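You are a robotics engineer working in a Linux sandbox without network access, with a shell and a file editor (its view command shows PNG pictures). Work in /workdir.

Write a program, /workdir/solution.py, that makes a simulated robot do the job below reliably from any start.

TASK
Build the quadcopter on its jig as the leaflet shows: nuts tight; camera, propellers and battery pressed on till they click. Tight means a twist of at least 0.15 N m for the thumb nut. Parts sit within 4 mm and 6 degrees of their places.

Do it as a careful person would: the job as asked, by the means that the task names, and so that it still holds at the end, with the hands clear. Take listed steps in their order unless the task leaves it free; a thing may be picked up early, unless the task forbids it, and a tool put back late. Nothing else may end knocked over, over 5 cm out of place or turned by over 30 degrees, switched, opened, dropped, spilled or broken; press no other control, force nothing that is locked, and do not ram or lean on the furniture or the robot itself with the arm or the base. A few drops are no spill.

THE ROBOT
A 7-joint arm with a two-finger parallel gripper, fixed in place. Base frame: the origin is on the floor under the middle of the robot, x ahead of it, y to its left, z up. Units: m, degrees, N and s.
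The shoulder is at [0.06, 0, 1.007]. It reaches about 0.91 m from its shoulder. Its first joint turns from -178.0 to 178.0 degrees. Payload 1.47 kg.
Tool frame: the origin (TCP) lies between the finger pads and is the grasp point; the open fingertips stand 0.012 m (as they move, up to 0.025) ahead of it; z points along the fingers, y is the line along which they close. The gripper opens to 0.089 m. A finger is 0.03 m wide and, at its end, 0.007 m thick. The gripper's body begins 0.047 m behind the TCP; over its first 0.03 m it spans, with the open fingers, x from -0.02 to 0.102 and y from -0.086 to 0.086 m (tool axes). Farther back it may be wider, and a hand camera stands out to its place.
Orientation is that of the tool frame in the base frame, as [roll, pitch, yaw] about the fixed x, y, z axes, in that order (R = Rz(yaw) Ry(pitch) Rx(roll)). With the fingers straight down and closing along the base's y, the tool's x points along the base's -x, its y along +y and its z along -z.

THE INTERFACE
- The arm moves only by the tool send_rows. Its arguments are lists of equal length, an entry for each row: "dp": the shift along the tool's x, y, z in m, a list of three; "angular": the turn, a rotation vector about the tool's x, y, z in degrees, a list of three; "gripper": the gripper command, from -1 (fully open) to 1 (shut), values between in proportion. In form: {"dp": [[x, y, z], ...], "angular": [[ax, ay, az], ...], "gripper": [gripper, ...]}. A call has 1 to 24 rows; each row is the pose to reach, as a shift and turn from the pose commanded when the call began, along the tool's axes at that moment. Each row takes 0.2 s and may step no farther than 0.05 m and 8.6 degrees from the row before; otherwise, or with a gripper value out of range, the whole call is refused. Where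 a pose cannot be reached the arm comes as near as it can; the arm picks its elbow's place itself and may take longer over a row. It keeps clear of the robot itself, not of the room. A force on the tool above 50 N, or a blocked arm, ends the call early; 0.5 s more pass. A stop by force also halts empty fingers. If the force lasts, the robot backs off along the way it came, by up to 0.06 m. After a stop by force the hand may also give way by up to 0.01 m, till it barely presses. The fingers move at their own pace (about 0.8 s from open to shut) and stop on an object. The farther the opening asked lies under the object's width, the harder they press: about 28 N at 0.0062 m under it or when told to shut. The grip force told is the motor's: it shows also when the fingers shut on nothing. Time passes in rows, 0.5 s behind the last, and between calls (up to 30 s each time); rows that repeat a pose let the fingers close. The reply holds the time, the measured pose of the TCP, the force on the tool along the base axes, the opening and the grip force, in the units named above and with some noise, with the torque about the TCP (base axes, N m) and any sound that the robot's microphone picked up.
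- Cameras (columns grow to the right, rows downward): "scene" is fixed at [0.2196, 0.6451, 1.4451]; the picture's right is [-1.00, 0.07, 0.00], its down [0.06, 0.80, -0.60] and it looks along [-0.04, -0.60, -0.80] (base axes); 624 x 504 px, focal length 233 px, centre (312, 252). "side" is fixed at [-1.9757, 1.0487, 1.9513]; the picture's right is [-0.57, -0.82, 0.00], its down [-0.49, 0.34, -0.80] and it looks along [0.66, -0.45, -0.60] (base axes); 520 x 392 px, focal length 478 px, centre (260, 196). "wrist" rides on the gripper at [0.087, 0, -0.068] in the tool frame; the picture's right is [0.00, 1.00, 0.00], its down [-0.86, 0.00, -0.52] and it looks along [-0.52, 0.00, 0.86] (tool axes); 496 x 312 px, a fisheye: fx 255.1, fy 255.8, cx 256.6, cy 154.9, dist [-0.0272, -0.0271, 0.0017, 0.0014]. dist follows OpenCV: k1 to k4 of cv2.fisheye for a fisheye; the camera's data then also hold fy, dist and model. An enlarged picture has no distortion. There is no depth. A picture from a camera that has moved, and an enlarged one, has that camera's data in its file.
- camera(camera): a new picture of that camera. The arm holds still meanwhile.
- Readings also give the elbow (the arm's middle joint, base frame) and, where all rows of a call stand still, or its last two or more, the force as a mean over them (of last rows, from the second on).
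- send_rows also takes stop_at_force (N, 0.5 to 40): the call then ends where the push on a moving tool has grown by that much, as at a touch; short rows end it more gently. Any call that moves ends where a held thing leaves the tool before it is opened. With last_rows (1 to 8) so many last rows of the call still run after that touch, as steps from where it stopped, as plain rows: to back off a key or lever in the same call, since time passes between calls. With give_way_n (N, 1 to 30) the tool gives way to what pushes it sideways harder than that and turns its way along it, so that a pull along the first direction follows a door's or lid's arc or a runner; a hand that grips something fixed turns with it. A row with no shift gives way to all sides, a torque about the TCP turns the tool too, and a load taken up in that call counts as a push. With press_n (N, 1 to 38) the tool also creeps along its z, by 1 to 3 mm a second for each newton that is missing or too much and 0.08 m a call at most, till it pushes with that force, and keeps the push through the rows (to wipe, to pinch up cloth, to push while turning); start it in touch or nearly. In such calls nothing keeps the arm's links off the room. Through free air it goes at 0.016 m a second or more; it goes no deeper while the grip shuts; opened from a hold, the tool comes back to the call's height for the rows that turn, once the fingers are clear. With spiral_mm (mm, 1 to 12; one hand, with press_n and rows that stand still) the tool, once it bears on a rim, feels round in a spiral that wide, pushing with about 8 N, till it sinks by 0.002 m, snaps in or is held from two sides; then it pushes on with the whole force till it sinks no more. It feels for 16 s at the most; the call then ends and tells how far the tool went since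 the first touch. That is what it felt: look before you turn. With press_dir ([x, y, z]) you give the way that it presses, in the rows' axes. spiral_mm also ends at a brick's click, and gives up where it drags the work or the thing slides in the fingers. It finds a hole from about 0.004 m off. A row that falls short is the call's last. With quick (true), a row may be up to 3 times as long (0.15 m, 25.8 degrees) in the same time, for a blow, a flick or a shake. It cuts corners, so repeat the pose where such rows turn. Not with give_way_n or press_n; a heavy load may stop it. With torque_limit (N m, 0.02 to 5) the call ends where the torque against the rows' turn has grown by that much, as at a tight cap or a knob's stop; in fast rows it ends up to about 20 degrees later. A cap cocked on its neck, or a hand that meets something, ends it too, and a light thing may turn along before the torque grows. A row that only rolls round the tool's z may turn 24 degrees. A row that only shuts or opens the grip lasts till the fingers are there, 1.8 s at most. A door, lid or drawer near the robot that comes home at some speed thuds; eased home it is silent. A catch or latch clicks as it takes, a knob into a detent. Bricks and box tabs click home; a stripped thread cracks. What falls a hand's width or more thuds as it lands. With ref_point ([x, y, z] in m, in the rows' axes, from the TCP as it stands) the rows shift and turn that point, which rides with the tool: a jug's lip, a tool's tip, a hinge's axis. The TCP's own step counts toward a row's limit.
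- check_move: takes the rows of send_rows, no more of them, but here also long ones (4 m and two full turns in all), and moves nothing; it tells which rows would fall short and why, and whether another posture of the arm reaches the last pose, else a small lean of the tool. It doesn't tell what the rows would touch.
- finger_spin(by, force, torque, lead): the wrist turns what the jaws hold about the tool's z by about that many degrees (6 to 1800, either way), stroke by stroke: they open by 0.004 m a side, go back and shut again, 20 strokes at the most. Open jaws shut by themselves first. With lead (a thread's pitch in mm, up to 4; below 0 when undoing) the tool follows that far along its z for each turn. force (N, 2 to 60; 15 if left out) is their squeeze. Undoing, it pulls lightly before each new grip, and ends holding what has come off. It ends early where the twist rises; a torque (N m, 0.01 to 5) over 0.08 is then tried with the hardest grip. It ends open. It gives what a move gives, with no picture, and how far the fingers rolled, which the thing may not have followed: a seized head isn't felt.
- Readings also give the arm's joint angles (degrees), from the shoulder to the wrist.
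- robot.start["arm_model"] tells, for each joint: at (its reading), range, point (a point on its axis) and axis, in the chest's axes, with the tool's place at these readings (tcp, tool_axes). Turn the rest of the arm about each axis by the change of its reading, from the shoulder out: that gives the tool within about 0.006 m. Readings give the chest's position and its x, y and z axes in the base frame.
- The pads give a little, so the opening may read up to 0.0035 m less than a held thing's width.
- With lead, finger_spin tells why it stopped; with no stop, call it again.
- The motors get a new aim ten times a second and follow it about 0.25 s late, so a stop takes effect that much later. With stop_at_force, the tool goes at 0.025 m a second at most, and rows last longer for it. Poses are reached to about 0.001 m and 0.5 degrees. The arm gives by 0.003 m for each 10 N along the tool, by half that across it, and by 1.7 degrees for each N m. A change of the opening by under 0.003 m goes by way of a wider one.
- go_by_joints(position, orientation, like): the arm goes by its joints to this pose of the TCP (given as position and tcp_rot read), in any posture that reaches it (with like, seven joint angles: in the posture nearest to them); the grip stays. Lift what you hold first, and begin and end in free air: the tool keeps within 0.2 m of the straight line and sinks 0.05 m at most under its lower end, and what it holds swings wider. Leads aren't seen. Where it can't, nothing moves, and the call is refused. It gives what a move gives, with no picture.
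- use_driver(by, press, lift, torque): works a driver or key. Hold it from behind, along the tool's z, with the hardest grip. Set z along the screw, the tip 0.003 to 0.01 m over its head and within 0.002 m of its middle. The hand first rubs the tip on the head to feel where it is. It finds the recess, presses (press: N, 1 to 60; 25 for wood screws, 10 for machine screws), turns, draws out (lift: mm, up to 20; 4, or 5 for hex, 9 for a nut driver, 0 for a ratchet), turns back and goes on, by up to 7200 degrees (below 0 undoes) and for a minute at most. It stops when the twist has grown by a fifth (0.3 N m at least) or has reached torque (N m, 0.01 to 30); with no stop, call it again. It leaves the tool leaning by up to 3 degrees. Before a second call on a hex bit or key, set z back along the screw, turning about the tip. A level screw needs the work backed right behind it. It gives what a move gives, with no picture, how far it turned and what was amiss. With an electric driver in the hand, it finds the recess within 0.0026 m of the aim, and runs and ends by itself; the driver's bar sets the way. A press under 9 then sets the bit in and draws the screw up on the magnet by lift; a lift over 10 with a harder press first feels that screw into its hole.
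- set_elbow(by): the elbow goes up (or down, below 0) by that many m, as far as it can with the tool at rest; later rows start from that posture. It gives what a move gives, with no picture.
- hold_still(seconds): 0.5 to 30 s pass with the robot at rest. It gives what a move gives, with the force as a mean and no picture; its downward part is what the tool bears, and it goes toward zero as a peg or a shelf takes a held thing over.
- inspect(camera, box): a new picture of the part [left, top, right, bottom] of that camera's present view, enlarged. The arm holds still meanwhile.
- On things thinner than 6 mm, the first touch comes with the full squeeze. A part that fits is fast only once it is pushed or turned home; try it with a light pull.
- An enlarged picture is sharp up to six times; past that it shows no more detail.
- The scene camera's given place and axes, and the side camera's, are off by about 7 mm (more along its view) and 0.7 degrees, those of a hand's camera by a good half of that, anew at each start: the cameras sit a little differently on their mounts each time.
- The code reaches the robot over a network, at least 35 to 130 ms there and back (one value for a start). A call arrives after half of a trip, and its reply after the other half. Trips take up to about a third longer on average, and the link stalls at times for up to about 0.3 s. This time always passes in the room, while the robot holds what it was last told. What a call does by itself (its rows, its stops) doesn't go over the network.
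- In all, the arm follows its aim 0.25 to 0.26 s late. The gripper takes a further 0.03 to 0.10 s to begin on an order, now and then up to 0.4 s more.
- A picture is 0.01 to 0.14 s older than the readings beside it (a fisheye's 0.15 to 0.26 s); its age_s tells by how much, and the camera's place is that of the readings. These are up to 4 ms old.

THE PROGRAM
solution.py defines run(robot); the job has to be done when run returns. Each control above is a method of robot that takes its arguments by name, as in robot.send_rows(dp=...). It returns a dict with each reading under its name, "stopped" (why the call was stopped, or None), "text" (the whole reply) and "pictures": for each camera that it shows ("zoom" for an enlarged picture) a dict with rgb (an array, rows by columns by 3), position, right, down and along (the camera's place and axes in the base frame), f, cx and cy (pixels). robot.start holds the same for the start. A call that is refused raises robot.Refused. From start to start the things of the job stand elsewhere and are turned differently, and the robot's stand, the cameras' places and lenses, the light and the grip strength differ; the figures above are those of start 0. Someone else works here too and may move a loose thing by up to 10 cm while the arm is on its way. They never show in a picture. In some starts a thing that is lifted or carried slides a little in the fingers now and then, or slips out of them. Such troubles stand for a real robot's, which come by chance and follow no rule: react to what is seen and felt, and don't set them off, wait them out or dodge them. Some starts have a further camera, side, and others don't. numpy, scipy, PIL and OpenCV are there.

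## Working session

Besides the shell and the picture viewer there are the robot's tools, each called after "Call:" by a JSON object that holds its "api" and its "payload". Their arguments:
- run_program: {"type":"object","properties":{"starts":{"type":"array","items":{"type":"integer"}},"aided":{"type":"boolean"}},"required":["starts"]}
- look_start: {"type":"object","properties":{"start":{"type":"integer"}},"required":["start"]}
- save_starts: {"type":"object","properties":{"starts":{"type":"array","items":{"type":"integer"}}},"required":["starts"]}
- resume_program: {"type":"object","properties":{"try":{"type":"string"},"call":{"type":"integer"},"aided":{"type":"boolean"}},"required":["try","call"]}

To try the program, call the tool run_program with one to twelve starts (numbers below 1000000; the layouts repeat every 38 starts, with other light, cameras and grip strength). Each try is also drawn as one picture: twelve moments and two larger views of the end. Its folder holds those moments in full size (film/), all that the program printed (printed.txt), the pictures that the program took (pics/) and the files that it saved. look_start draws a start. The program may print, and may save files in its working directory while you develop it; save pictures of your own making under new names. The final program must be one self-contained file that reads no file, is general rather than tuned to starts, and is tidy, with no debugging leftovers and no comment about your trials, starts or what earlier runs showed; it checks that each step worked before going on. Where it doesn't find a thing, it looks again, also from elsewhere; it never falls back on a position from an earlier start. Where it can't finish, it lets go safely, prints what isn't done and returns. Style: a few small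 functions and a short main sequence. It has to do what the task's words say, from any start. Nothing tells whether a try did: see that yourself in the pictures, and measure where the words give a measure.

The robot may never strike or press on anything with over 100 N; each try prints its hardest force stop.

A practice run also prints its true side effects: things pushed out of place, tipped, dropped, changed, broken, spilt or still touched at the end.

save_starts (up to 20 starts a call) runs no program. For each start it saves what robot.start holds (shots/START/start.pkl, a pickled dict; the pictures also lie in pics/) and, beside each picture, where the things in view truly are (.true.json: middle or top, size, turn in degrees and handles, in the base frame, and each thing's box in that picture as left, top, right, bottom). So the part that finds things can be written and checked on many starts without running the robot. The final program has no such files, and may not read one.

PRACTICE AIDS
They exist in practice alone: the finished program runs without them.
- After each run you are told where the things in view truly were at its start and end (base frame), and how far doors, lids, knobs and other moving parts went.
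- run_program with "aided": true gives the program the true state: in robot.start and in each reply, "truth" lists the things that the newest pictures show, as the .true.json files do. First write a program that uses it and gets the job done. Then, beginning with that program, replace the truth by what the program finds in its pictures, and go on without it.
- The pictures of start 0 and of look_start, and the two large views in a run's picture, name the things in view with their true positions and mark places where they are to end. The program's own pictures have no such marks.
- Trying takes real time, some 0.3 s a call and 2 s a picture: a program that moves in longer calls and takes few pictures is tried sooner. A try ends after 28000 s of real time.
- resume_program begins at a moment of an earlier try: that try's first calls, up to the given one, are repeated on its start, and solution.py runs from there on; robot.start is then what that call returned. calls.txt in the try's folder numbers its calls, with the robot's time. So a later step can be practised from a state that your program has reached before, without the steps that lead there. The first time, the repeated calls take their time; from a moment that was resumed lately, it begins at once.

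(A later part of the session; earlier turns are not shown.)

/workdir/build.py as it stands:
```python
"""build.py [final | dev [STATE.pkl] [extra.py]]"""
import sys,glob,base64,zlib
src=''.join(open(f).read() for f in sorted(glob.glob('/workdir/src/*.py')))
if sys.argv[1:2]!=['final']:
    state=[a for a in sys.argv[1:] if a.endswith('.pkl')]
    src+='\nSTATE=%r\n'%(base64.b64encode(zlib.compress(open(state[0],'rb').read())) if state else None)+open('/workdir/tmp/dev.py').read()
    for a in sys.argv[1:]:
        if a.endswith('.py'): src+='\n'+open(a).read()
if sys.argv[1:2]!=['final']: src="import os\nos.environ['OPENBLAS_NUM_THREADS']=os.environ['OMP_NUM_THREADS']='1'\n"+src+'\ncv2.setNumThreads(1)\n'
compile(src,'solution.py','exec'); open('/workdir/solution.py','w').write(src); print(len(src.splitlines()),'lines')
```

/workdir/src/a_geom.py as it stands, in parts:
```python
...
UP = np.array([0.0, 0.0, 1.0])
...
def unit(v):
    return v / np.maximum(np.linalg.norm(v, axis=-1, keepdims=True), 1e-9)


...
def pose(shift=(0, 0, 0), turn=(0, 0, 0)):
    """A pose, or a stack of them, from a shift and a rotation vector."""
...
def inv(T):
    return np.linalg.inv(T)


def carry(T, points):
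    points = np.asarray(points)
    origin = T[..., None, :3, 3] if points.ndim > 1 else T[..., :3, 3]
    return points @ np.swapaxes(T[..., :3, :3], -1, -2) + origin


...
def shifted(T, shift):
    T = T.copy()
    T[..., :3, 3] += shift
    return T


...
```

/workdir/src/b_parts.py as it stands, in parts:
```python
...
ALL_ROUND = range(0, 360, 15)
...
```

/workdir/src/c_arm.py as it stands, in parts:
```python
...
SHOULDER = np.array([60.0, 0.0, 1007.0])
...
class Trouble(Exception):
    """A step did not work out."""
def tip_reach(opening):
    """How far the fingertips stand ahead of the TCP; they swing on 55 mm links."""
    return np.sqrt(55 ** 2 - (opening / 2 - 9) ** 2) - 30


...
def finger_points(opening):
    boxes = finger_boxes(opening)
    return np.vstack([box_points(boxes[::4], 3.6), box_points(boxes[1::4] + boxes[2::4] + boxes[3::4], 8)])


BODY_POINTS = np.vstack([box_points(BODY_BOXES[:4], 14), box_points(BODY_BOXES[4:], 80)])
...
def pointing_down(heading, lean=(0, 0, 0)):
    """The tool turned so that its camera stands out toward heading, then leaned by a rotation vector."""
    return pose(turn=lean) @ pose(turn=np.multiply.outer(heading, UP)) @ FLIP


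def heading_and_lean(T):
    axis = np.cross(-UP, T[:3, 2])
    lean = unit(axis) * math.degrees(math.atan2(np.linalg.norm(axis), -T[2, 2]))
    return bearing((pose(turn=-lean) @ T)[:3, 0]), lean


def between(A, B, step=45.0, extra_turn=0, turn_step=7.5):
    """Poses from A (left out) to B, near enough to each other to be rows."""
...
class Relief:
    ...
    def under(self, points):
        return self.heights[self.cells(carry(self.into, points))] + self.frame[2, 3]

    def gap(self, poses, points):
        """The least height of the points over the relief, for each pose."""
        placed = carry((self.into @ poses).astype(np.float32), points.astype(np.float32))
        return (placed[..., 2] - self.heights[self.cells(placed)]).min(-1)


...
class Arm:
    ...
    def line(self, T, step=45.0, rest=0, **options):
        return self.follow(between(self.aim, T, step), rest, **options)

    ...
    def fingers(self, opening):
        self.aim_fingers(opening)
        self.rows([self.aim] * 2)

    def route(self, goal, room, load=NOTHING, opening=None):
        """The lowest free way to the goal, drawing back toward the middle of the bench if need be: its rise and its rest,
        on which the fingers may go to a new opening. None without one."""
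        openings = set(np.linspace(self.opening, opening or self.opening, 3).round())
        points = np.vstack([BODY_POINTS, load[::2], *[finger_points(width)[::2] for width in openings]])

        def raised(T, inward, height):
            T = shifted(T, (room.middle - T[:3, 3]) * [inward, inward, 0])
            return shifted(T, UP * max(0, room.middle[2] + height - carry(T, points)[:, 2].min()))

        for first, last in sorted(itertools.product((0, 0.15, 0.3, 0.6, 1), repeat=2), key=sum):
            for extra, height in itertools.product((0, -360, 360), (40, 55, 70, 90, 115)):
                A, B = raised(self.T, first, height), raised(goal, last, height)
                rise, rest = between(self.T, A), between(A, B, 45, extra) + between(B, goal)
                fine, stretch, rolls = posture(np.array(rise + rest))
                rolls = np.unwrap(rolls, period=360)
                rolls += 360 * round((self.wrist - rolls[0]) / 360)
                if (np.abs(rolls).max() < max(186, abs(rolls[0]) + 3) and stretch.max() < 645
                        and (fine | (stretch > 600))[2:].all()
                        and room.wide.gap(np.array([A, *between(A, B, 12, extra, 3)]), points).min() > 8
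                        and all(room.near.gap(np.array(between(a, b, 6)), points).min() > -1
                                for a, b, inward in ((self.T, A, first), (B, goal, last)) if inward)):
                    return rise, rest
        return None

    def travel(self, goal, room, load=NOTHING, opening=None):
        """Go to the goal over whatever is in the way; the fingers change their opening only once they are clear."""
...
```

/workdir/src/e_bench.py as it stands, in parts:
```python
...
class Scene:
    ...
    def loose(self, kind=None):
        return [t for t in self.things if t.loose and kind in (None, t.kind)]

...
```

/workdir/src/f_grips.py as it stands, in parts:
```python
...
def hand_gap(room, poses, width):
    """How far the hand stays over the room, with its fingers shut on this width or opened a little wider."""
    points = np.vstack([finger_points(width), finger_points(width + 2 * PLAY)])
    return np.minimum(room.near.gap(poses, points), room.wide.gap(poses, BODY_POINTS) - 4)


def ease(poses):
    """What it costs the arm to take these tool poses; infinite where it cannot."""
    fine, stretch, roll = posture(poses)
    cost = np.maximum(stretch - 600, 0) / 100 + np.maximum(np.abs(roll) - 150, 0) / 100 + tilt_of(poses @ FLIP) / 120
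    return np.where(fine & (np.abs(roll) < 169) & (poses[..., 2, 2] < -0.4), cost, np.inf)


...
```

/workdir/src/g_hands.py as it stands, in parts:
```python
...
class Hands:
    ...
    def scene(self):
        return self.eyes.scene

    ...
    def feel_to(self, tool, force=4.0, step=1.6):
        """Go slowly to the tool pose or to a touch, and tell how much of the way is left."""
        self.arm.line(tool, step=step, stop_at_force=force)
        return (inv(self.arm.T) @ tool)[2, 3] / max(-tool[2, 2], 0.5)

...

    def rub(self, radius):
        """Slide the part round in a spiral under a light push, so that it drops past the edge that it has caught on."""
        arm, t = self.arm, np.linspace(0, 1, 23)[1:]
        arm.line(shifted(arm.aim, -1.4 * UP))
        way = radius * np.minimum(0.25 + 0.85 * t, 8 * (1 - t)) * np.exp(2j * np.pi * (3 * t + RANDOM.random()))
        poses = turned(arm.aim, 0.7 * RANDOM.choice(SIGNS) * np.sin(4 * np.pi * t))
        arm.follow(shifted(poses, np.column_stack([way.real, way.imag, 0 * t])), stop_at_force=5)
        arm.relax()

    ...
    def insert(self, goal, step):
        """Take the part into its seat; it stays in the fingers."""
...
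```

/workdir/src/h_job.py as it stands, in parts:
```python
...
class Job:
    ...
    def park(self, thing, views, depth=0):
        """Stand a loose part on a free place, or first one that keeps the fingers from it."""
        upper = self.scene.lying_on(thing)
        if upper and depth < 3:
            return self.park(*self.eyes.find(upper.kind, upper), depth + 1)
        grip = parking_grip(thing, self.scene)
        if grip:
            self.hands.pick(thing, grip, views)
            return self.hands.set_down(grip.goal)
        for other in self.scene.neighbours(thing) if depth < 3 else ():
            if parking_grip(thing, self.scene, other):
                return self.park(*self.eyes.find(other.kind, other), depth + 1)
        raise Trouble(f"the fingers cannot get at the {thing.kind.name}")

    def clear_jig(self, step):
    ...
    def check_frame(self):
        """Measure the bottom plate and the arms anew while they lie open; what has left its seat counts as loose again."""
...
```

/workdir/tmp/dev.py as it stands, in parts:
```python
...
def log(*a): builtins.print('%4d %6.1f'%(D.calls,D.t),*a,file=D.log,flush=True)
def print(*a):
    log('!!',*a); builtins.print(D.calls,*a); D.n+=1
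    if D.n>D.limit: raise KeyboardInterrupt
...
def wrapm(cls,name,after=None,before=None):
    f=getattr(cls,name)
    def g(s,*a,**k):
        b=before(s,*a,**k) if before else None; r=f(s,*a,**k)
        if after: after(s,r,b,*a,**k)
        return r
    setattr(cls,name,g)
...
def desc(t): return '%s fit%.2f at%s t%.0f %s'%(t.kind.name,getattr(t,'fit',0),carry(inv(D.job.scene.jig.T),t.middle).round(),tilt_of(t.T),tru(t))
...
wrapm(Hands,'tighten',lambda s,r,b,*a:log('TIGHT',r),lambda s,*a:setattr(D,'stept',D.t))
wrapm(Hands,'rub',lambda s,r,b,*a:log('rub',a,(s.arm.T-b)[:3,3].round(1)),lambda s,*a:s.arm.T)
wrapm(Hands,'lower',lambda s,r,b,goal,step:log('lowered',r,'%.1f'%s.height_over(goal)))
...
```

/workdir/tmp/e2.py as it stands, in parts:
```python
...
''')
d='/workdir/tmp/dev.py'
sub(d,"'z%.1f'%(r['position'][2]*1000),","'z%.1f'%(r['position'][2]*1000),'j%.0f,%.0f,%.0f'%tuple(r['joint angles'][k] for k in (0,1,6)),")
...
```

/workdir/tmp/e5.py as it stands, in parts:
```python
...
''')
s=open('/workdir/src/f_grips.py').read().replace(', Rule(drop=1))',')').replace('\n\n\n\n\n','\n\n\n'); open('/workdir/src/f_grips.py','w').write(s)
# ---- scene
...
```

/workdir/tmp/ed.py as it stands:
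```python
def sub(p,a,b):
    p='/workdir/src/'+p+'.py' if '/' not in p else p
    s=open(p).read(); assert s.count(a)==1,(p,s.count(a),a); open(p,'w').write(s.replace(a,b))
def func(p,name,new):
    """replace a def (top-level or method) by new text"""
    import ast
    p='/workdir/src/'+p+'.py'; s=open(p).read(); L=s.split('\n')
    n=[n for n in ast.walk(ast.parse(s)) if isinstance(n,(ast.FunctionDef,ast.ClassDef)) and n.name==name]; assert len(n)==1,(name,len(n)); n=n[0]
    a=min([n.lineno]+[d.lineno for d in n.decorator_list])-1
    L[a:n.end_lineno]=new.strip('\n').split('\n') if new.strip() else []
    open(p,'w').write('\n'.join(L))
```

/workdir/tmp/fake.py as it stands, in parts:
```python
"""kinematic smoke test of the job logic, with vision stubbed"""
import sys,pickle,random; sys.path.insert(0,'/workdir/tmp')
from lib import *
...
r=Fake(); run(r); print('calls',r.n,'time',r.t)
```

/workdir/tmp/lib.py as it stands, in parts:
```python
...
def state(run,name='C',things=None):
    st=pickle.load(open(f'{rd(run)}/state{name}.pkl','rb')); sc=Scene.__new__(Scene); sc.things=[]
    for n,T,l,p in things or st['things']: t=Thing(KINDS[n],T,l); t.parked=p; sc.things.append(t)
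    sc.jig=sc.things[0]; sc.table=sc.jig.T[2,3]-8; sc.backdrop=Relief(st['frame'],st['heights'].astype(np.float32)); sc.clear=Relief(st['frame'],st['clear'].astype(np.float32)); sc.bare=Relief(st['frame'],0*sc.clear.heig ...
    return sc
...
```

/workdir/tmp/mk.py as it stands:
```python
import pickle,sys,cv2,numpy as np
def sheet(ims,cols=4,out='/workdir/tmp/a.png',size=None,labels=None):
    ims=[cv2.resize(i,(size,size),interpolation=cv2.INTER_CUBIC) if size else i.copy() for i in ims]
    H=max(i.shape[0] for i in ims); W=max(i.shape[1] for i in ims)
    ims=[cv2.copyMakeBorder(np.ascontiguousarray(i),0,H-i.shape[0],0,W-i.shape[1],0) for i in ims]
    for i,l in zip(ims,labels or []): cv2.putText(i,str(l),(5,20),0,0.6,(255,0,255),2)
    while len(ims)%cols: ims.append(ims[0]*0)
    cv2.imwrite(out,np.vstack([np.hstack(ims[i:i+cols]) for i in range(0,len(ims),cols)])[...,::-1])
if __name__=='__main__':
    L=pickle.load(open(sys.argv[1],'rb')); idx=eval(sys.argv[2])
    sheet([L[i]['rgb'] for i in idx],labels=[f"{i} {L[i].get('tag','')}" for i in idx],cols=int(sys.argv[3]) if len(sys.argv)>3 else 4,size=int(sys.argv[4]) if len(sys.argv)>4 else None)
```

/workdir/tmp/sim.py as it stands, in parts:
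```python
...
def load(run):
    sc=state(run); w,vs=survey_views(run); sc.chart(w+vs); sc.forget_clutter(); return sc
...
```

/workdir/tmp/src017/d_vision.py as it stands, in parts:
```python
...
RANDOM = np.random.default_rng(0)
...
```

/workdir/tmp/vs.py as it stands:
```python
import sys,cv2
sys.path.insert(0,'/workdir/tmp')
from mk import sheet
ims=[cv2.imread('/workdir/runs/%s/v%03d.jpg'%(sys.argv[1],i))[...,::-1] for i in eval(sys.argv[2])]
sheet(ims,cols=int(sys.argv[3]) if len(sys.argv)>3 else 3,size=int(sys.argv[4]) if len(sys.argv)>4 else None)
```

```bash
cd /workdir; cat > tmp/e3.py <<'E'
import sys; sys.path.insert(0,'/workdir/tmp')
from ed import *
sub('c_arm','''        openings = set(np.linspace(self.opening, opening or self.opening, 3).round())
        points = np.vstack([BODY_POINTS, load[::2], *[finger_points(width)[::2] for width in openings]])
''','''        fingers = [finger_points(round(width))[::2] for width in np.linspace(self.opening, opening or self.opening, 3)]
        before, after, points = (np.vstack([BODY_POINTS, load[::2], *some]) for some in (fingers[:1], fingers[2:], fingers))
''')
sub('c_arm','''                        and all(room.near.gap(np.array(between(a, b, 6)), points).min() > -1
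                                for a, b, inward in ((self.T, A, first), (B, goal, last)) if inward)):
''','''                        and (not first or room.near.gap(np.array(between(self.T, A, 6)), before).min() > -1)
                        and (not last or room.near.gap(np.array(between(B, goal, 6)), after).min() > -1)):
''')
s=open('/workdir/src/f_grips.py').read()
s+='''

def best_shove(thing, scene):
    """A pose beside the thing for the shut fingers, and their way from there that shoves it over free ground, at best
    toward easier reach; None without one."""
    room, crowded, tips = scene.room(thing), scene.room(), finger_points(0)
    course, heading, lean, back = np.array(list(itertools.product(ALL_ROUND, ALL_ROUND[::2], (0, 15, 30, 45), (20, 32, 48, 70)))).T
    ways = pose(turn=np.outer(course, UP))[:, :3, 0]
    tools = pointing_down(heading, np.outer(lean, unit(np.cross(thing.middle - SHOULDER, UP))))
    tools = shifted(tools, thing.middle - ways * back[:, None] - tools[:, :3, 2] * tip_reach(0))
    costs = (ease(tools) + ease(shifted(tools, 66 * ways)) + RANDOM.random(len(tools)) * 0.3
             + np.abs(np.linalg.norm((thing.middle + 50 * ways - SHOULDER)[:, :2], axis=1) - 470) / 50)
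    for k in np.argsort(costs)[:np.isfinite(costs).sum()]:
        steps = np.outer(range(0, 67, 11), ways[k])
        track = shifted(thing.T[None].repeat(len(steps), 0), steps)
        if room.near.gap(track[2:], thing.shape.skin).min() < -2.5 or scene.clear.under(thing.skin + steps[-1]).max() > scene.table + 1:
            continue
        path = shifted(tools[k][None].repeat(len(steps), 0), steps)
        path = shifted(path, (1.2 - room.near.gap(path, tips).min()) * UP)
        if (crowded.near.gap(path[2], tips) < -1.2 and hand_gap(crowded, path[0], 0) > -1
                and hand_gap(room, path, 0).min() > -1 and np.isfinite(ease(path)).all()):
            return path[0], steps[-1]
    return None
'''
s=s.replace('''        track = shifted(thing.T[None].repeat(len(steps), 0), steps)
        if room.near.gap(track[2:], thing.shape.skin).min() < -2.5 or scene.clear.under(thing.skin + steps[-1]).max() > scene.table + 1:
            continue
        path = shifted(tools[k][None].repeat(len(steps), 0), steps)
''','''        if (room.near.gap(pose(steps[2:]) @ thing.T, thing.shape.skin).min() < -2.5
                or scene.clear.under(thing.middle + steps[-1]) > scene.table + 1):
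            continue
        path = pose(steps) @ tools[k]
''')
open('/workdir/src/f_grips.py','w').write(s)
sub('g_hands','''    def rub(self, radius):''','''    def shove(self, thing, start, way):
        """Push a part along with the shut fingers."""
        arm = self.arm
        arm.travel(shifted(start, 28 * UP), self.scene.room(), opening=1)
        arm.line(shifted(start, 7 * UP), step=4, stop_at_force=3)
        if self.feel_to(shifted(start, -1.7 * UP), 3, 0.8) < 4:
            arm.line(shifted(arm.T, UP))
            arm.line(shifted(arm.T, way), step=4, stop_at_force=6)
            thing.T = shifted(thing.T, 0.6 * (arm.T - start)[:3, 3] * [1, 1, 0])
        arm.line(shifted(arm.T, 30 * UP - 0.1 * way), step=5)

    def rub(self, radius):''')
sub('h_job','''        raise Trouble(f"the fingers cannot get at the {thing.kind.name}")
''','''        shove = best_shove(thing, self.scene)
        if not shove:
            raise Trouble(f"the fingers cannot get at the {thing.kind.name}")
        return self.hands.shove(thing, *shove)
''')
sub('h_job','"""Stand a loose part on a free place, or first one that keeps the fingers from it."""','"""Stand a loose part on a free place, or first one that keeps the fingers from it; failing that, shove it."""')
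sub('/workdir/tmp/dev.py',"wrapm(Hands,'rub'","wrapm(Hands,'shove',None,lambda s,t,a,w:log('SHOVE',desc(t),w,heading_and_lean(a)))\nwrapm(Hands,'rub'")
E
python tmp/e3.py; cat > tmp/t1.py <<'E'
import sys,pickle; sys.path.insert(0,'/workdir/tmp')
from lib import *
sc=state('017_start10')
for t in sc.loose():
    t0=time.time(); r=best_shove(t,sc); print(t.kind.name,carry(inv(sc.jig.T),t.middle).round(),'%.1fs'%(time.time()-t0),r and (r[1].round(),heading_and_lean(r[0])[1].round(),(carry(r[0],(0,0,24))-t.middle).round()))
E
python tmp/t1.py; for a in "017_start10 1 0.0" "017_start4 2 0.12"; do python tmp/fake.py $a | grep -v ^pick | tail; done
```

```text
speed controller [ 66. 166.   8.] 0.1s (array([-64.,  17.,   0.]), array([ 0., -0.,  0.]), array([ 46., -12.,  -2.]))
flight controller [ 72. 238.   7.] 0.1s (array([-57., -33.,   0.]), array([ 0., -0.,  0.]), array([42., 24., -2.]))
bottom plate [-39. 218.  32.] 0.1s (array([-17., -64.,   0.]), array([ 0., -0.,  0.]), array([ 18.,  68., -24.]))
top plate [-55. 334.  12.] 0.1s (array([-17., -64.,   0.]), array([  3., -15.,   0.]), array([18., 68., -3.]))
battery [-12.  90.  13.] 0.1s (array([ 17., -64.,   0.]), array([ 0., -0.,  0.]), array([-12.,  46., -11.]))
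sleeve [32. 30. 12.] 0.1s (array([-17., -64.,   0.]), array([ 0., -0.,  0.]), array([ 8., 31.,  4.]))
sleeve [177.  25.   4.] 0.1s (array([66.,  0.,  0.]), array([ 0., -0.,  0.]), array([-48.,   0., -10.]))
yellow propeller [ -94. -283.    3.] 0.1s (array([-17., -64.,   0.]), array([ 0., -0.,  0.]), array([ 8., 31., -4.]))
yellow propeller [ 105. -118.    2.] 0.1s (array([-33.,  57.,   0.]), array([ 0., -0.,  0.]), array([ 35., -61.,  -1.]))
red propeller [-234. -279.   -4.] 0.1s (array([-47., -47.,   0.]), array([ 26., -14.,   0.]), array([34., 34.,  4.]))
red propeller [ 183. -112.   -4.] 0.1s (array([66.,  0.,  0.]), array([ 0., -0.,  0.]), array([-70.,   0.,  -3.]))
yellow motor arm [-106. -161.   14.] 0.1s (array([-47.,  47.,   0.]), array([ 0., -0.,  0.]), array([ 34., -34., -15.]))
yellow motor arm [  64. -407.   11.] 0.1s (array([-47., -47.,   0.]), array([ 0., -0.,  0.]), array([ 23.,  23., -17.]))
red motor arm [116.  33.   7.] 0.2s None
red motor arm [ 139. -259.   20.] 0.1s (array([-57.,  33.,   0.]), array([ 0., -0.,  0.]), array([ 42., -24., -11.]))
thumb nut [-179.  316.   -4.] 0.1s (array([-57.,  33.,   0.]), array([  9., -29.,   0.]), array([ 28., -16.,   5.]))
thumb nut [201. 229.  -2.] 0.1s (array([ 47., -47.,   0.]), array([ 0., -0.,  0.]), array([-23.,  23.,  -4.]))
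clamp plate [-113.  -33.    8.] 0.1s (array([ 47., -47.,   0.]), array([ 0., -0.,  0.]), array([-49.,  49., -14.]))
camera [-104.  412.    3.] 0.1s None
calls 685 time 1249.7000000000012
the yellow motor arm has moved
the clamp plate has moved
the fingers met something at the camera
the yellow propeller is not in its seat
the yellow propeller has moved
the battery has moved
the battery has moved
the fingers met something at the battery
calls 653 time 1258.6000000000004
```

```bash
cd /workdir; python build.py
```

```text
2082 lines
```

Call:
{"api": "run_program", "payload": {"starts": [2,3,12,13,14,15,16,17,18,19], "aided": true}}

```text
start 2: the program ran to its end; ended at 1103 s after 645 calls; force stops 0; side effects: none; picture: runs/018_start2/film.png
truly, at the start (base frame, m): bottom plate middle [0.625, 0.362, 0.768], turned 50.0 degrees; red motor arm middle [0.237, 0.667, 0.76], turned -146.0 degrees; yellow motor arm middle [0.299, 0.576, 0.761], turned 140.0 degrees; yellow motor arm middle [0.329, 0.213, 0.755], turned -27.0 degrees; red motor arm middle [0.168, 0.506, 0.766], turned 173.0 degrees; spacer sleeve middle [0.231, 0.289, 0.752], turned 40.0 degrees; spacer sleeve middle [0.627, 0.124, 0.758], turned 12.0 degrees; clamp plate middle [0.673, 0.246, 0.761], turned 139.0 degrees; speed controller board middle [0.532, 0.171, 0.756], turned -45.0 degrees; flight controller board middle [0.578, 0.115, 0.756], turned -45.0 degrees; top plate middle [0.736, 0.136, 0.759], turned -45.0 degrees; red propeller middle [0.447, 0.491, 0.746], turned -166.0 degrees; yellow propeller middle [0.336, 0.356, 0.746], turned 19.0 degrees; yellow propeller middle [0.157, 0.482, 0.751], turned 40.0 degrees; red propeller middle [0.344,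 0.703, 0.744], turned -52.0 degrees; thumb nut middle [0.465, 0.275, 0.754], turned 57.0 degrees
truly, at the end (base frame, m): bottom plate middle [0.455, 0.321, 0.782], turned -45.0 degrees; red motor arm middle [0.525, 0.325, 0.776], turned -5.0 degrees; yellow motor arm middle [0.459, 0.391, 0.776], turned 96.0 degrees; yellow motor arm middle [0.466, 0.266, 0.776], turned -85.0 degrees; red motor arm middle [0.401, 0.332, 0.776], turned 176.0 degrees; spacer sleeve middle [0.432, 0.297, 0.782], turned 91.0 degrees; clamp plate middle [0.463, 0.328, 0.778], turned 135.0 degrees; speed controller board middle [0.468, 0.332, 0.774], turned -45.0 degrees; flight controller board middle [0.463, 0.328, 0.782], turned -45.0 degrees; top plate middle [0.463, 0.328, 0.798], turned -45.0 degrees; red propeller middle [0.292, 0.473, 0.75], turned -62.0 degrees; yellow propeller middle [0.308, 0.269, 0.744], turned 152.0 degrees; yellow propeller middle [0.157, 0.481, 0.75], turned 41.0 degrees; red propeller middle [0.344, 0.703, 0.744], turned -52.0 degrees; thumb nut middle [0.494, 0.36, 0.804], turned 70.0 degrees; thumb nut middle [0.432, 0.297, 0.804], turned 71.0 degrees
570 the thumb nut slid in the fingers
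: after(s,r,b,*a,**k)
              ~~~~~^^^^^^^^^^^^^^
TypeError: <lambda>() got an unexpected keyword argument 'step'

start 3: the program ran to its end; ended at 1050 s after 604 calls; force stops 0; side effects: none; picture: runs/018_start3/film.png
truly, at the start (base frame, m): bottom plate middle [0.534, 0.281, 0.776], turned 147.0 degrees; red motor arm middle [0.189, 0.249, 0.755], turned 149.0 degrees; yellow motor arm middle [0.3, 0.455, 0.766], turned -164.0 degrees; yellow motor arm middle [0.233, 0.689, 0.758], turned 169.0 degrees; red motor arm middle [0.184, 0.484, 0.761], turned -120.0 degrees; spacer sleeve middle [0.578, 0.059, 0.758], turned -6.0 degrees; spacer sleeve middle [0.598, 0.197, 0.758], turned -82.0 degrees; clamp plate middle [0.709, 0.247, 0.751], turned 47.0 degrees; speed controller board middle [0.464, 0.165, 0.756], turned -45.0 degrees; flight controller board middle [0.51, 0.11, 0.756], turned -45.0 degrees; top plate middle [0.668, 0.132, 0.759], turned -45.0 degrees; red propeller middle [0.478, 0.453, 0.744], turned 143.0 degrees; yellow propeller middle [0.227, 0.665, 0.748], turned -36.0 degrees; yellow propeller middle [0.102, 0.593, 0.75], turned -105.0 degrees; red propeller middle [0.274, 0.43, 0.751], turned -66.0 degrees; thumb nut middle [0.342, 0.144, 0.746], turned 39.0 degrees
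truly, at the end (base frame, m): bottom plate middle [0.385, 0.32, 0.782], turned -45.0 degrees; red motor arm middle [0.455, 0.326, 0.776], turned -4.0 degrees; yellow motor arm middle [0.389, 0.39, 0.776], turned 95.0 degrees; yellow motor arm middle [0.395, 0.266, 0.776], turned -85.0 degrees; red motor arm middle [0.33, 0.331, 0.776], turned 176.0 degrees; spacer sleeve middle [0.361, 0.297, 0.782], turned 155.0 degrees; clamp plate middle [0.393, 0.328, 0.778], turned -45.0 degrees; flight controller board middle [0.393, 0.328, 0.782], turned -45.0 degrees; top plate middle [0.392, 0.328, 0.798], turned 135.0 degrees; red propeller middle [0.478, 0.453, 0.744], turned 143.0 degrees; yellow propeller middle [0.225, 0.662, 0.744], turned -43.0 degrees; yellow propeller middle [0.097, 0.595, 0.747], turned -110.0 degrees; red propeller middle [0.274, 0.43, 0.75], turned -67.0 degrees; thumb nut middle [0.424, 0.359, 0.804], turned -75.0 degrees; thumb nut middle [0.361, 0.297, 0.804], turned 27.0 degrees; nose camera middle [0.341, 0.277, 0.772], turned -45.0 degrees
: after(s,r,b,*a,**k)
              ~~~~~^^^^^^^^^^^^^^
TypeError: <lambda>() got an unexpected keyword argument 'step'

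start 12: the program ran to its end; ended at 173 s after 127 calls; force stops 0; side effects: none; picture: runs/018_start12/film.png
truly, at the start (base frame, m): bottom plate middle [0.585, 0.355, 0.779], turned -45.0 degrees; red motor arm middle [0.346, 0.587, 0.761], turned 13.0 degrees; yellow motor arm middle [0.183, 0.515, 0.768], turned 5.0 degrees; yellow motor arm middle [0.173, 0.766, 0.759], turned -155.0 degrees; red motor arm middle [0.028, 0.548, 0.755], turned 146.0 degrees; spacer sleeve middle [0.486, 0.321, 0.752], turned 47.0 degrees; clamp plate middle [0.562, 0.484, 0.756], turned 96.0 degrees; speed controller board middle [0.499, 0.271, 0.756], turned -45.0 degrees; flight controller board middle [0.545, 0.216, 0.756], turned -45.0 degrees; top plate middle [0.703, 0.238, 0.759], turned -45.0 degrees; red propeller middle [0.396, 0.746, 0.744], turned 180.0 degrees; yellow propeller middle [0.212, 0.617, 0.75], turned 108.0 degrees; yellow propeller middle [0.287, 0.355, 0.744], turned -143.0 degrees; red propeller middle [0.47, 0.528, 0.752], turned -164.0 degrees; thumb nut middle [0.46, 0.399, 0.754], turned -56.0 degrees; thumb nut middle [0.468, 0.127, 0.746], turned 154.0 degrees
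truly, at the end (base frame, m): bottom plate middle [0.585, 0.355, 0.779], turned -45.0 degrees; red motor arm middle [0.346, 0.587, 0.761], turned 13.0 degrees; yellow motor arm middle [0.183, 0.515, 0.768], turned 5.0 degrees; yellow motor arm middle [0.173, 0.766, 0.759], turned -155.0 degrees; red motor arm middle [0.028, 0.548, 0.755], turned 146.0 degrees; spacer sleeve middle [0.486, 0.321, 0.752], turned 47.0 degrees; spacer sleeve middle [0.38, 0.254, 0.752], turned 29.0 degrees; clamp plate middle [0.562, 0.484, 0.756], turned 96.0 degrees; speed controller board middle [0.499, 0.271, 0.756], turned -45.0 degrees; flight controller board middle [0.545, 0.216, 0.756], turned -45.0 degrees; top plate middle [0.703, 0.238, 0.759], turned -45.0 degrees; red propeller middle [0.396, 0.746, 0.744], turned 180.0 degrees; yellow propeller middle [0.212, 0.617, 0.75], turned 108.0 degrees; yellow propeller middle [0.287, 0.355, 0.744], turned -143.0 degrees; red propeller middle [0.47, 0.528, 0.752], turned -164.0 degrees; thumb nut middle [0.46, 0.399, 0.754], turned -56.0 degrees
42 the jig was not found
84 the jig was not found
126 the jig was not found
127 not done: bottom plate, yellow motor arm, red motor arm, red motor arm, yellow motor arm, clamp plate, speed controller, flight controller, camera, sleeve, sleeve, top plate, thumb nut, thumb nut, yellow propeller, red propeller, red propeller, yellow propeller, battery, tightening the nuts

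start 13: the program ran to its end; ended at 1479 s after 854 calls; force stops 0; side effects: none; picture: runs/018_start13/film.png
truly, at the start (base frame, m): bottom plate middle [0.661, 0.167, 0.779], turned 128.0 degrees; red motor arm middle [0.316, 0.495, 0.766], turned 64.0 degrees; yellow motor arm middle [0.171, 0.459, 0.762], turned -176.0 degrees; yellow motor arm middle [0.375, 0.396, 0.766], turned 76.0 degrees; red motor arm middle [0.283, 0.568, 0.755], turned 36.0 degrees; spacer sleeve middle [0.454, -0.028, 0.752], turned 102.0 degrees; spacer sleeve middle [0.531, 0.212, 0.76], turned 8.0 degrees; clamp plate middle [0.727, 0.092, 0.766], turned -49.0 degrees; speed controller board middle [0.57, 0.059, 0.756], turned -45.0 degrees; flight controller board middle [0.616, 0.004, 0.756], turned -45.0 degrees; top plate middle [0.774, 0.025, 0.759], turned -45.0 degrees; red propeller middle [0.503, 0.431, 0.744], turned -44.0 degrees; yellow propeller middle [0.129, 0.32, 0.744], turned -14.0 degrees; yellow propeller middle [0.325, 0.169, 0.744], turned 37.0 degrees; red propeller middle [0.445, 0.511, 0.745], turned -118.0 degrees; thumb nut middle [0.78, -0.093, 0.746], turned 6.0 degrees
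truly, at the end (base frame, m): bottom plate middle [0.49, 0.215, 0.782], turned -45.0 degrees; red motor arm middle [0.56, 0.22, 0.776], turned -4.0 degrees; yellow motor arm middle [0.502, 0.161, 0.776], turned -85.0 degrees; yellow motor arm middle [0.495, 0.285, 0.776], turned 95.0 degrees; red motor arm middle [0.436, 0.225, 0.776], turned 176.0 degrees; clamp plate middle [0.498, 0.223, 0.778], turned 135.0 degrees; speed controller board middle [0.502, 0.227, 0.774], turned -45.0 degrees; flight controller board middle [0.497, 0.223, 0.782], turned -45.0 degrees; top plate middle [0.498, 0.223, 0.798], turned -45.0 degrees; red propeller middle [0.503, 0.431, 0.744], turned -44.0 degrees; yellow propeller middle [0.129, 0.32, 0.744], turned -14.0 degrees; yellow propeller middle [0.325, 0.169, 0.744], turned 37.0 degrees; red propeller middle [0.445, 0.511, 0.745], turned -118.0 degrees; thumb nut middle [0.529, 0.254, 0.804], turned -79.0 degrees; thumb nut middle [0.467, 0.192, 0.804], turned -38.0 degrees; nose camera middle [0.447, 0.172, 0.772], turned -45.0 degrees
261 the red motor arm does not go into its seat
319 the red motor arm slipped out of the fingers
427 the yellow motor arm slipped out of the fingers
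: after(s,r,b,*a,**k)
              ~~~~~^^^^^^^^^^^^^^
TypeError: <lambda>() got an unexpected keyword argument 'step'

start 14: the program ran to its end; ended at 1149 s after 676 calls; force stops 0; side effects: none; picture: runs/018_start14/film.png
truly, at the start (base frame, m): bottom plate middle [0.543, -0.205, 0.779], turned -78.0 degrees; red motor arm middle [0.498, 0.164, 0.761], turned -75.0 degrees; yellow motor arm middle [0.609, -0.028, 0.755], turned -75.0 degrees; yellow motor arm middle [0.383, 0.273, 0.761], turned -129.0 degrees; red motor arm middle [0.568, 0.367, 0.76], turned 42.0 degrees; spacer sleeve middle [0.256, -0.347, 0.752], turned -152.0 degrees; spacer sleeve middle [0.405, -0.079, 0.76], turned -101.0 degrees; clamp plate middle [0.515, -0.299, 0.766], turned -90.0 degrees; speed controller board middle [0.395, -0.211, 0.756], turned -90.0 degrees; flight controller board middle [0.388, -0.283, 0.756], turned -90.0 degrees; top plate middle [0.515, -0.379, 0.759], turned -90.0 degrees; red propeller middle [0.586, -0.069, 0.745], turned 137.0 degrees; yellow propeller middle [0.439, 0.07, 0.744], turned 10.0 degrees; yellow propeller middle [0.375, -0.009, 0.752], turned 17.0 degrees; red propeller middle [0.607, 0.126, 0.744], turned -117.0 degrees; thumb nut middle [0.461, -0.085, 0.754], turned -43.0 degrees
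truly, at the end (base frame, m): bottom plate middle [0.449, -0.045, 0.782], turned -90.0 degrees; red motor arm middle [0.502, -0.091, 0.776], turned -49.0 degrees; yellow motor arm middle [0.418, -0.091, 0.776], turned -130.0 degrees; yellow motor arm middle [0.501, 0.001, 0.776], turned 50.0 degrees; red motor arm middle [0.417, 0.001, 0.776], turned 131.0 degrees; spacer sleeve middle [0.415, -0.045, 0.782], turned 37.0 degrees; clamp plate middle [0.459, -0.045, 0.778], turned 90.0 degrees; speed controller board middle [0.465, -0.045, 0.774], turned -90.0 degrees; flight controller board middle [0.459, -0.045, 0.782], turned -90.0 degrees; top plate middle [0.459, -0.045, 0.798], turned 90.0 degrees; red propeller middle [0.586, -0.069, 0.745], turned 137.0 degrees; yellow propeller middle [0.487, 0.241, 0.75], turned 2.0 degrees; yellow propeller middle [0.44, 0.168, 0.75], turned -88.0 degrees; red propeller middle [0.607, 0.126, 0.744], turned -117.0 degrees; thumb nut middle [0.504, -0.045, 0.804], turned 27.0 degrees; thumb nut middle [0.416, -0.045, 0.804], turned 119.0 degrees
: after(s,r,b,*a,**k)
              ~~~~~^^^^^^^^^^^^^^
TypeError: <lambda>() got an unexpected keyword argument 'step'

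start 15: the program ran to its end; ended at 1018 s after 604 calls; force stops 0; side effects: none; picture: runs/018_start15/film.png
truly, at the start (base frame, m): bottom plate middle [0.475, 0.415, 0.769], turned 47.0 degrees; red motor arm middle [0.103, 0.457, 0.763], turned 175.0 degrees; yellow motor arm middle [0.497, 0.211, 0.763], turned -99.0 degrees; yellow motor arm middle [0.35, 0.505, 0.761], turned 155.0 degrees; red motor arm middle [0.299, 0.339, 0.768], turned 87.0 degrees; spacer sleeve middle [0.324, 0.16, 0.752], turned 14.0 degrees; spacer sleeve middle [0.613, 0.305, 0.752], turned -81.0 degrees; clamp plate middle [0.61, -0.074, 0.763], turned 29.0 degrees; speed controller board middle [0.534, 0.094, 0.756], turned -45.0 degrees; flight controller board middle [0.581, 0.039, 0.756], turned -45.0 degrees; top plate middle [0.738, 0.061, 0.759], turned -45.0 degrees; red propeller middle [0.158, 0.465, 0.751], turned 40.0 degrees; yellow propeller middle [0.287, 0.644, 0.744], turned -49.0 degrees; yellow propeller middle [0.371, 0.437, 0.75], turned -43.0 degrees; red propeller middle [0.372, 0.584, 0.744], turned 61.0 degrees; thumb nut middle [0.658, 0.252, 0.752], turned -168.0 degrees
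truly, at the end (base frame, m): bottom plate middle [0.455, 0.25, 0.782], turned -45.0 degrees; red motor arm middle [0.401, 0.261, 0.776], turned 176.0 degrees; yellow motor arm middle [0.46, 0.321, 0.776], turned 95.0 degrees; yellow motor arm middle [0.465, 0.196, 0.776], turned -87.0 degrees; red motor arm middle [0.525, 0.255, 0.776], turned -5.0 degrees; spacer sleeve middle [0.432, 0.227, 0.782], turned 167.0 degrees; clamp plate middle [0.463, 0.258, 0.778], turned 135.0 degrees; speed controller board middle [0.467, 0.263, 0.774], turned -45.0 degrees; flight controller board middle [0.463, 0.258, 0.782], turned -45.0 degrees; top plate middle [0.463, 0.258, 0.798], turned -45.0 degrees; red propeller middle [0.158, 0.465, 0.75], turned 40.0 degrees; yellow propeller middle [0.287, 0.644, 0.744], turned -49.0 degrees; yellow propeller middle [0.371, 0.437, 0.75], turned -43.0 degrees; red propeller middle [0.372, 0.584, 0.744], turned 61.0 degrees; thumb nut middle [0.494, 0.289, 0.804], turned -86.0 degrees; thumb nut middle [0.432, 0.227, 0.804], turned 37.0 degrees
: after(s,r,b,*a,**k)
              ~~~~~^^^^^^^^^^^^^^
TypeError: <lambda>() got an unexpected keyword argument 'step'

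start 16: the program ran to its end; ended at 1205 s after 679 calls; force stops 0; side effects: none; picture: runs/018_start16/film.png
truly, at the start (base frame, m): bottom plate middle [0.581, 0.424, 0.775], turned -176.0 degrees; red motor arm middle [0.406, 0.644, 0.755], turned -74.0 degrees; yellow motor arm middle [0.322, 0.261, 0.755], turned -57.0 degrees; yellow motor arm middle [0.247, 0.766, 0.762], turned 27.0 degrees; red motor arm middle [0.265, 0.532, 0.768], turned 56.0 degrees; spacer sleeve middle [0.28, 0.355, 0.752], turned 86.0 degrees; spacer sleeve middle [0.508, 0.357, 0.752], turned 45.0 degrees; clamp plate middle [0.646, 0.294, 0.766], turned -45.0 degrees; speed controller board middle [0.499, 0.271, 0.756], turned -45.0 degrees; flight controller board middle [0.545, 0.216, 0.756], turned -45.0 degrees; top plate middle [0.703, 0.238, 0.759], turned -45.0 degrees; red propeller middle [0.288, 0.59, 0.75], turned -48.0 degrees; yellow propeller middle [0.054, 0.566, 0.745], turned -74.0 degrees; yellow propeller middle [0.302, 0.748, 0.745], turned 159.0 degrees; red propeller middle [0.322, 0.479, 0.747], turned -145.0 degrees; thumb nut middle [0.588, 0.117, 0.752], turned -50.0 degrees
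truly, at the end (base frame, m): bottom plate middle [0.42, 0.427, 0.782], turned -45.0 degrees; red motor arm middle [0.49, 0.432, 0.776], turned -4.0 degrees; yellow motor arm middle [0.424, 0.497, 0.776], turned 96.0 degrees; yellow motor arm middle [0.431, 0.373, 0.776], turned -86.0 degrees; red motor arm middle [0.366, 0.438, 0.776], turned 176.0 degrees; spacer sleeve middle [0.397, 0.404, 0.782], turned 9.0 degrees; clamp plate middle [0.428, 0.435, 0.778], turned -45.0 degrees; speed controller board middle [0.433, 0.439, 0.774], turned -45.0 degrees; flight controller board middle [0.428, 0.435, 0.782], turned -45.0 degrees; top plate middle [0.428, 0.435, 0.798], turned -45.0 degrees; red propeller middle [0.287, 0.59, 0.75], turned -46.0 degrees; yellow propeller middle [0.054, 0.566, 0.745], turned -73.0 degrees; yellow propeller middle [0.303, 0.748, 0.744], turned 159.0 degrees; red propeller middle [0.27, 0.377, 0.744], turned -1.0 degrees; thumb nut middle [0.459, 0.466, 0.804], turned 114.0 degrees; thumb nut middle [0.397, 0.404, 0.804], turned 83.0 degrees
374 there is no free way for the arm
451 the fingers met something at the sleeve
: after(s,r,b,*a,**k)
              ~~~~~^^^^^^^^^^^^^^
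TypeError: <lambda>() got an unexpected keyword argument 'step'

start 17: the program ran to its end; ended at 1092 s after 628 calls; force stops 0; side effects: none; picture: runs/018_start17/film.png
truly, at the start (base frame, m): bottom plate middle [0.55, -0.296, 0.779], turned -95.0 degrees; red motor arm middle [0.472, 0.318, 0.759], turned -101.0 degrees; yellow motor arm middle [0.585, 0.133, 0.761], turned 38.0 degrees; yellow motor arm middle [0.493, 0.005, 0.763], turned 81.0 degrees; red motor arm middle [0.581, 0.262, 0.761], turned -93.0 degrees; spacer sleeve middle [0.339, -0.174, 0.752], turned -56.0 degrees; spacer sleeve middle [0.256, -0.354, 0.752], turned 52.0 degrees; clamp plate middle [0.61, -0.394, 0.761], turned -103.0 degrees; speed controller board middle [0.43, -0.284, 0.756], turned -95.0 degrees; flight controller board middle [0.417, -0.355, 0.756], turned -95.0 degrees; top plate middle [0.536, -0.462, 0.759], turned -95.0 degrees; red propeller middle [0.349, -0.044, 0.748], turned 165.0 degrees; yellow propeller middle [0.299, 0.06, 0.744], turned 96.0 degrees; yellow propeller middle [0.406, 0.333, 0.744], turned 152.0 degrees; red propeller middle [0.426, 0.202, 0.75], turned -138.0 degrees; thumb nut middle [0.439, -0.146, 0.754], turned 107.0 degrees
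truly, at the end (base frame, m): bottom plate middle [0.449, -0.095, 0.782], turned -90.0 degrees; red motor arm middle [0.418, -0.049, 0.776], turned 131.0 degrees; yellow motor arm middle [0.418, -0.141, 0.776], turned -131.0 degrees; yellow motor arm middle [0.501, -0.048, 0.776], turned 51.0 degrees; red motor arm middle [0.502, -0.141, 0.776], turned -49.0 degrees; spacer sleeve middle [0.415, -0.095, 0.782], turned -56.0 degrees; clamp plate middle [0.46, -0.095, 0.778], turned -90.0 degrees; speed controller board middle [0.466, -0.095, 0.774], turned -90.0 degrees; flight controller board middle [0.459, -0.095, 0.782], turned -90.0 degrees; top plate middle [0.459, -0.095, 0.798], turned 90.0 degrees; red propeller middle [0.33, -0.051, 0.746], turned 172.0 degrees; yellow propeller middle [0.299, 0.06, 0.744], turned 96.0 degrees; yellow propeller middle [0.406, 0.333, 0.744], turned 152.0 degrees; red propeller middle [0.426, 0.202, 0.75], turned -138.0 degrees; thumb nut middle [0.504, -0.095, 0.804], turned -146.0 degrees; thumb nut middle [0.416, -0.095, 0.804], turned 35.0 degrees
97 the thumb nut slipped out of the fingers
: after(s,r,b,*a,**k)
              ~~~~~^^^^^^^^^^^^^^
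TypeError: <lambda>() got an unexpected keyword argument 'step'

start 18: the program ran to its end; ended at 1463 s after 848 calls; force stops 0; side effects: none; picture: runs/018_start18/film.png
truly, at the start (base frame, m): bottom plate middle [0.543, -0.208, 0.779], turned -90.0 degrees; red motor arm middle [0.356, 0.362, 0.761], turned 80.0 degrees; yellow motor arm middle [0.302, 0.149, 0.761], turned -162.0 degrees; yellow motor arm middle [0.561, 0.161, 0.761], turned 136.0 degrees; red motor arm middle [0.504, 0.296, 0.761], turned 133.0 degrees; spacer sleeve middle [0.419, -0.354, 0.758], turned -77.0 degrees; spacer sleeve middle [0.445, -0.005, 0.76], turned 112.0 degrees; clamp plate middle [0.542, -0.294, 0.766], turned -90.0 degrees; speed controller board middle [0.423, -0.205, 0.756], turned -90.0 degrees; flight controller board middle [0.416, -0.277, 0.756], turned -90.0 degrees; top plate middle [0.542, -0.374, 0.759], turned -90.0 degrees; red propeller middle [0.345, 0.012, 0.747], turned -126.0 degrees; yellow propeller middle [0.715, 0.234, 0.744], turned -34.0 degrees; yellow propeller middle [0.279, 0.308, 0.747], turned -69.0 degrees; red propeller middle [0.39, 0.199, 0.751], turned 5.0 degrees; thumb nut middle [0.251, -0.363, 0.746], turned -19.0 degrees
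truly, at the end (base frame, m): bottom plate middle [0.449, -0.045, 0.782], turned -90.0 degrees; red motor arm middle [0.417, 0.001, 0.776], turned 130.0 degrees; yellow motor arm middle [0.418, -0.092, 0.776], turned -129.0 degrees; yellow motor arm middle [0.501, 0.001, 0.776], turned 50.0 degrees; red motor arm middle [0.502, -0.091, 0.776], turned -49.0 degrees; clamp plate middle [0.46, -0.045, 0.778], turned -90.0 degrees; speed controller board middle [0.466, -0.045, 0.774], turned -89.0 degrees; flight controller board middle [0.46, -0.045, 0.782], turned -89.0 degrees; top plate middle [0.459, -0.045, 0.798], turned -90.0 degrees; red propeller middle [0.476, 0.118, 0.75], turned 178.0 degrees; yellow propeller middle [0.715, 0.234, 0.744], turned -34.0 degrees; yellow propeller middle [0.279, 0.308, 0.747], turned -69.0 degrees; red propeller middle [0.39, 0.2, 0.75], turned 3.0 degrees; thumb nut middle [0.271, -0.396, 0.746], turned -15.0 degrees; thumb nut middle [0.504, -0.045, 0.804], turned -156.0 degrees; nose camera middle [0.387, -0.045, 0.772], turned -90.0 degrees
848 not done: thumb nut, yellow propeller, red propeller, red propeller, yellow propeller, battery, tightening the nuts

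start 19: the program ran to its end; ended at 1217 s after 706 calls; force stops 0; side effects: none; picture: runs/018_start19/film.png
truly, at the start (base frame, m): bottom plate middle [0.559, -0.126, 0.773], turned 97.0 degrees; red motor arm middle [0.292, 0.239, 0.766], turned -116.0 degrees; yellow motor arm middle [0.456, 0.078, 0.763], turned -169.0 degrees; yellow motor arm middle [0.369, 0.028, 0.763], turned 86.0 degrees; red motor arm middle [0.461, 0.301, 0.761], turned -122.0 degrees; spacer sleeve middle [0.353, -0.426, 0.752], turned -33.0 degrees; spacer sleeve middle [0.299, 0.125, 0.752], turned -12.0 degrees; clamp plate middle [0.635, -0.343, 0.754], turned -2.0 degrees; speed controller board middle [0.422, -0.169, 0.756], turned -92.0 degrees; flight controller board middle [0.412, -0.241, 0.756], turned -92.0 degrees; top plate middle [0.535, -0.342, 0.759], turned -92.0 degrees; red propeller middle [0.317, 0.042, 0.744], turned -101.0 degrees; yellow propeller middle [0.618, 0.168, 0.744], turned 53.0 degrees; yellow propeller middle [0.593, -0.036, 0.745], turned -150.0 degrees; red propeller middle [0.412, 0.412, 0.75], turned -36.0 degrees; thumb nut middle [0.305, -0.056, 0.746], turned 135.0 degrees
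truly, at the end (base frame, m): bottom plate middle [0.449, 0.006, 0.782], turned -90.0 degrees; red motor arm middle [0.418, 0.051, 0.776], turned 131.0 degrees; yellow motor arm middle [0.502, 0.051, 0.776], turned 49.0 degrees; yellow motor arm middle [0.419, -0.041, 0.776], turned -130.0 degrees; red motor arm middle [0.502, -0.041, 0.776], turned -50.0 degrees; spacer sleeve middle [0.416, 0.005, 0.782], turned -134.0 degrees; clamp plate middle [0.46, 0.005, 0.778], turned -90.0 degrees; speed controller board middle [0.466, 0.005, 0.774], turned -90.0 degrees; flight controller board middle [0.46, 0.005, 0.782], turned -90.0 degrees; top plate middle [0.46, 0.005, 0.798], turned -90.0 degrees; red propeller middle [0.317, 0.042, 0.744], turned -101.0 degrees; yellow propeller middle [0.618, 0.168, 0.744], turned 53.0 degrees; yellow propeller middle [0.619, -0.035, 0.744], turned -118.0 degrees; red propeller middle [0.412, 0.412, 0.75], turned -36.0 degrees; thumb nut middle [0.416, 0.006, 0.804], turned 30.0 degrees; thumb nut middle [0.504, 0.006, 0.804], turned -36.0 degrees
92 the yellow motor arm slipped out of the fingers
165 the bottom plate slipped out of the fingers
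498 the fingers cannot get at the sleeve
: after(s,r,b,*a,**k)
              ~~~~~^^^^^^^^^^^^^^
TypeError: <lambda>() got an unexpected keyword argument 'step'
```

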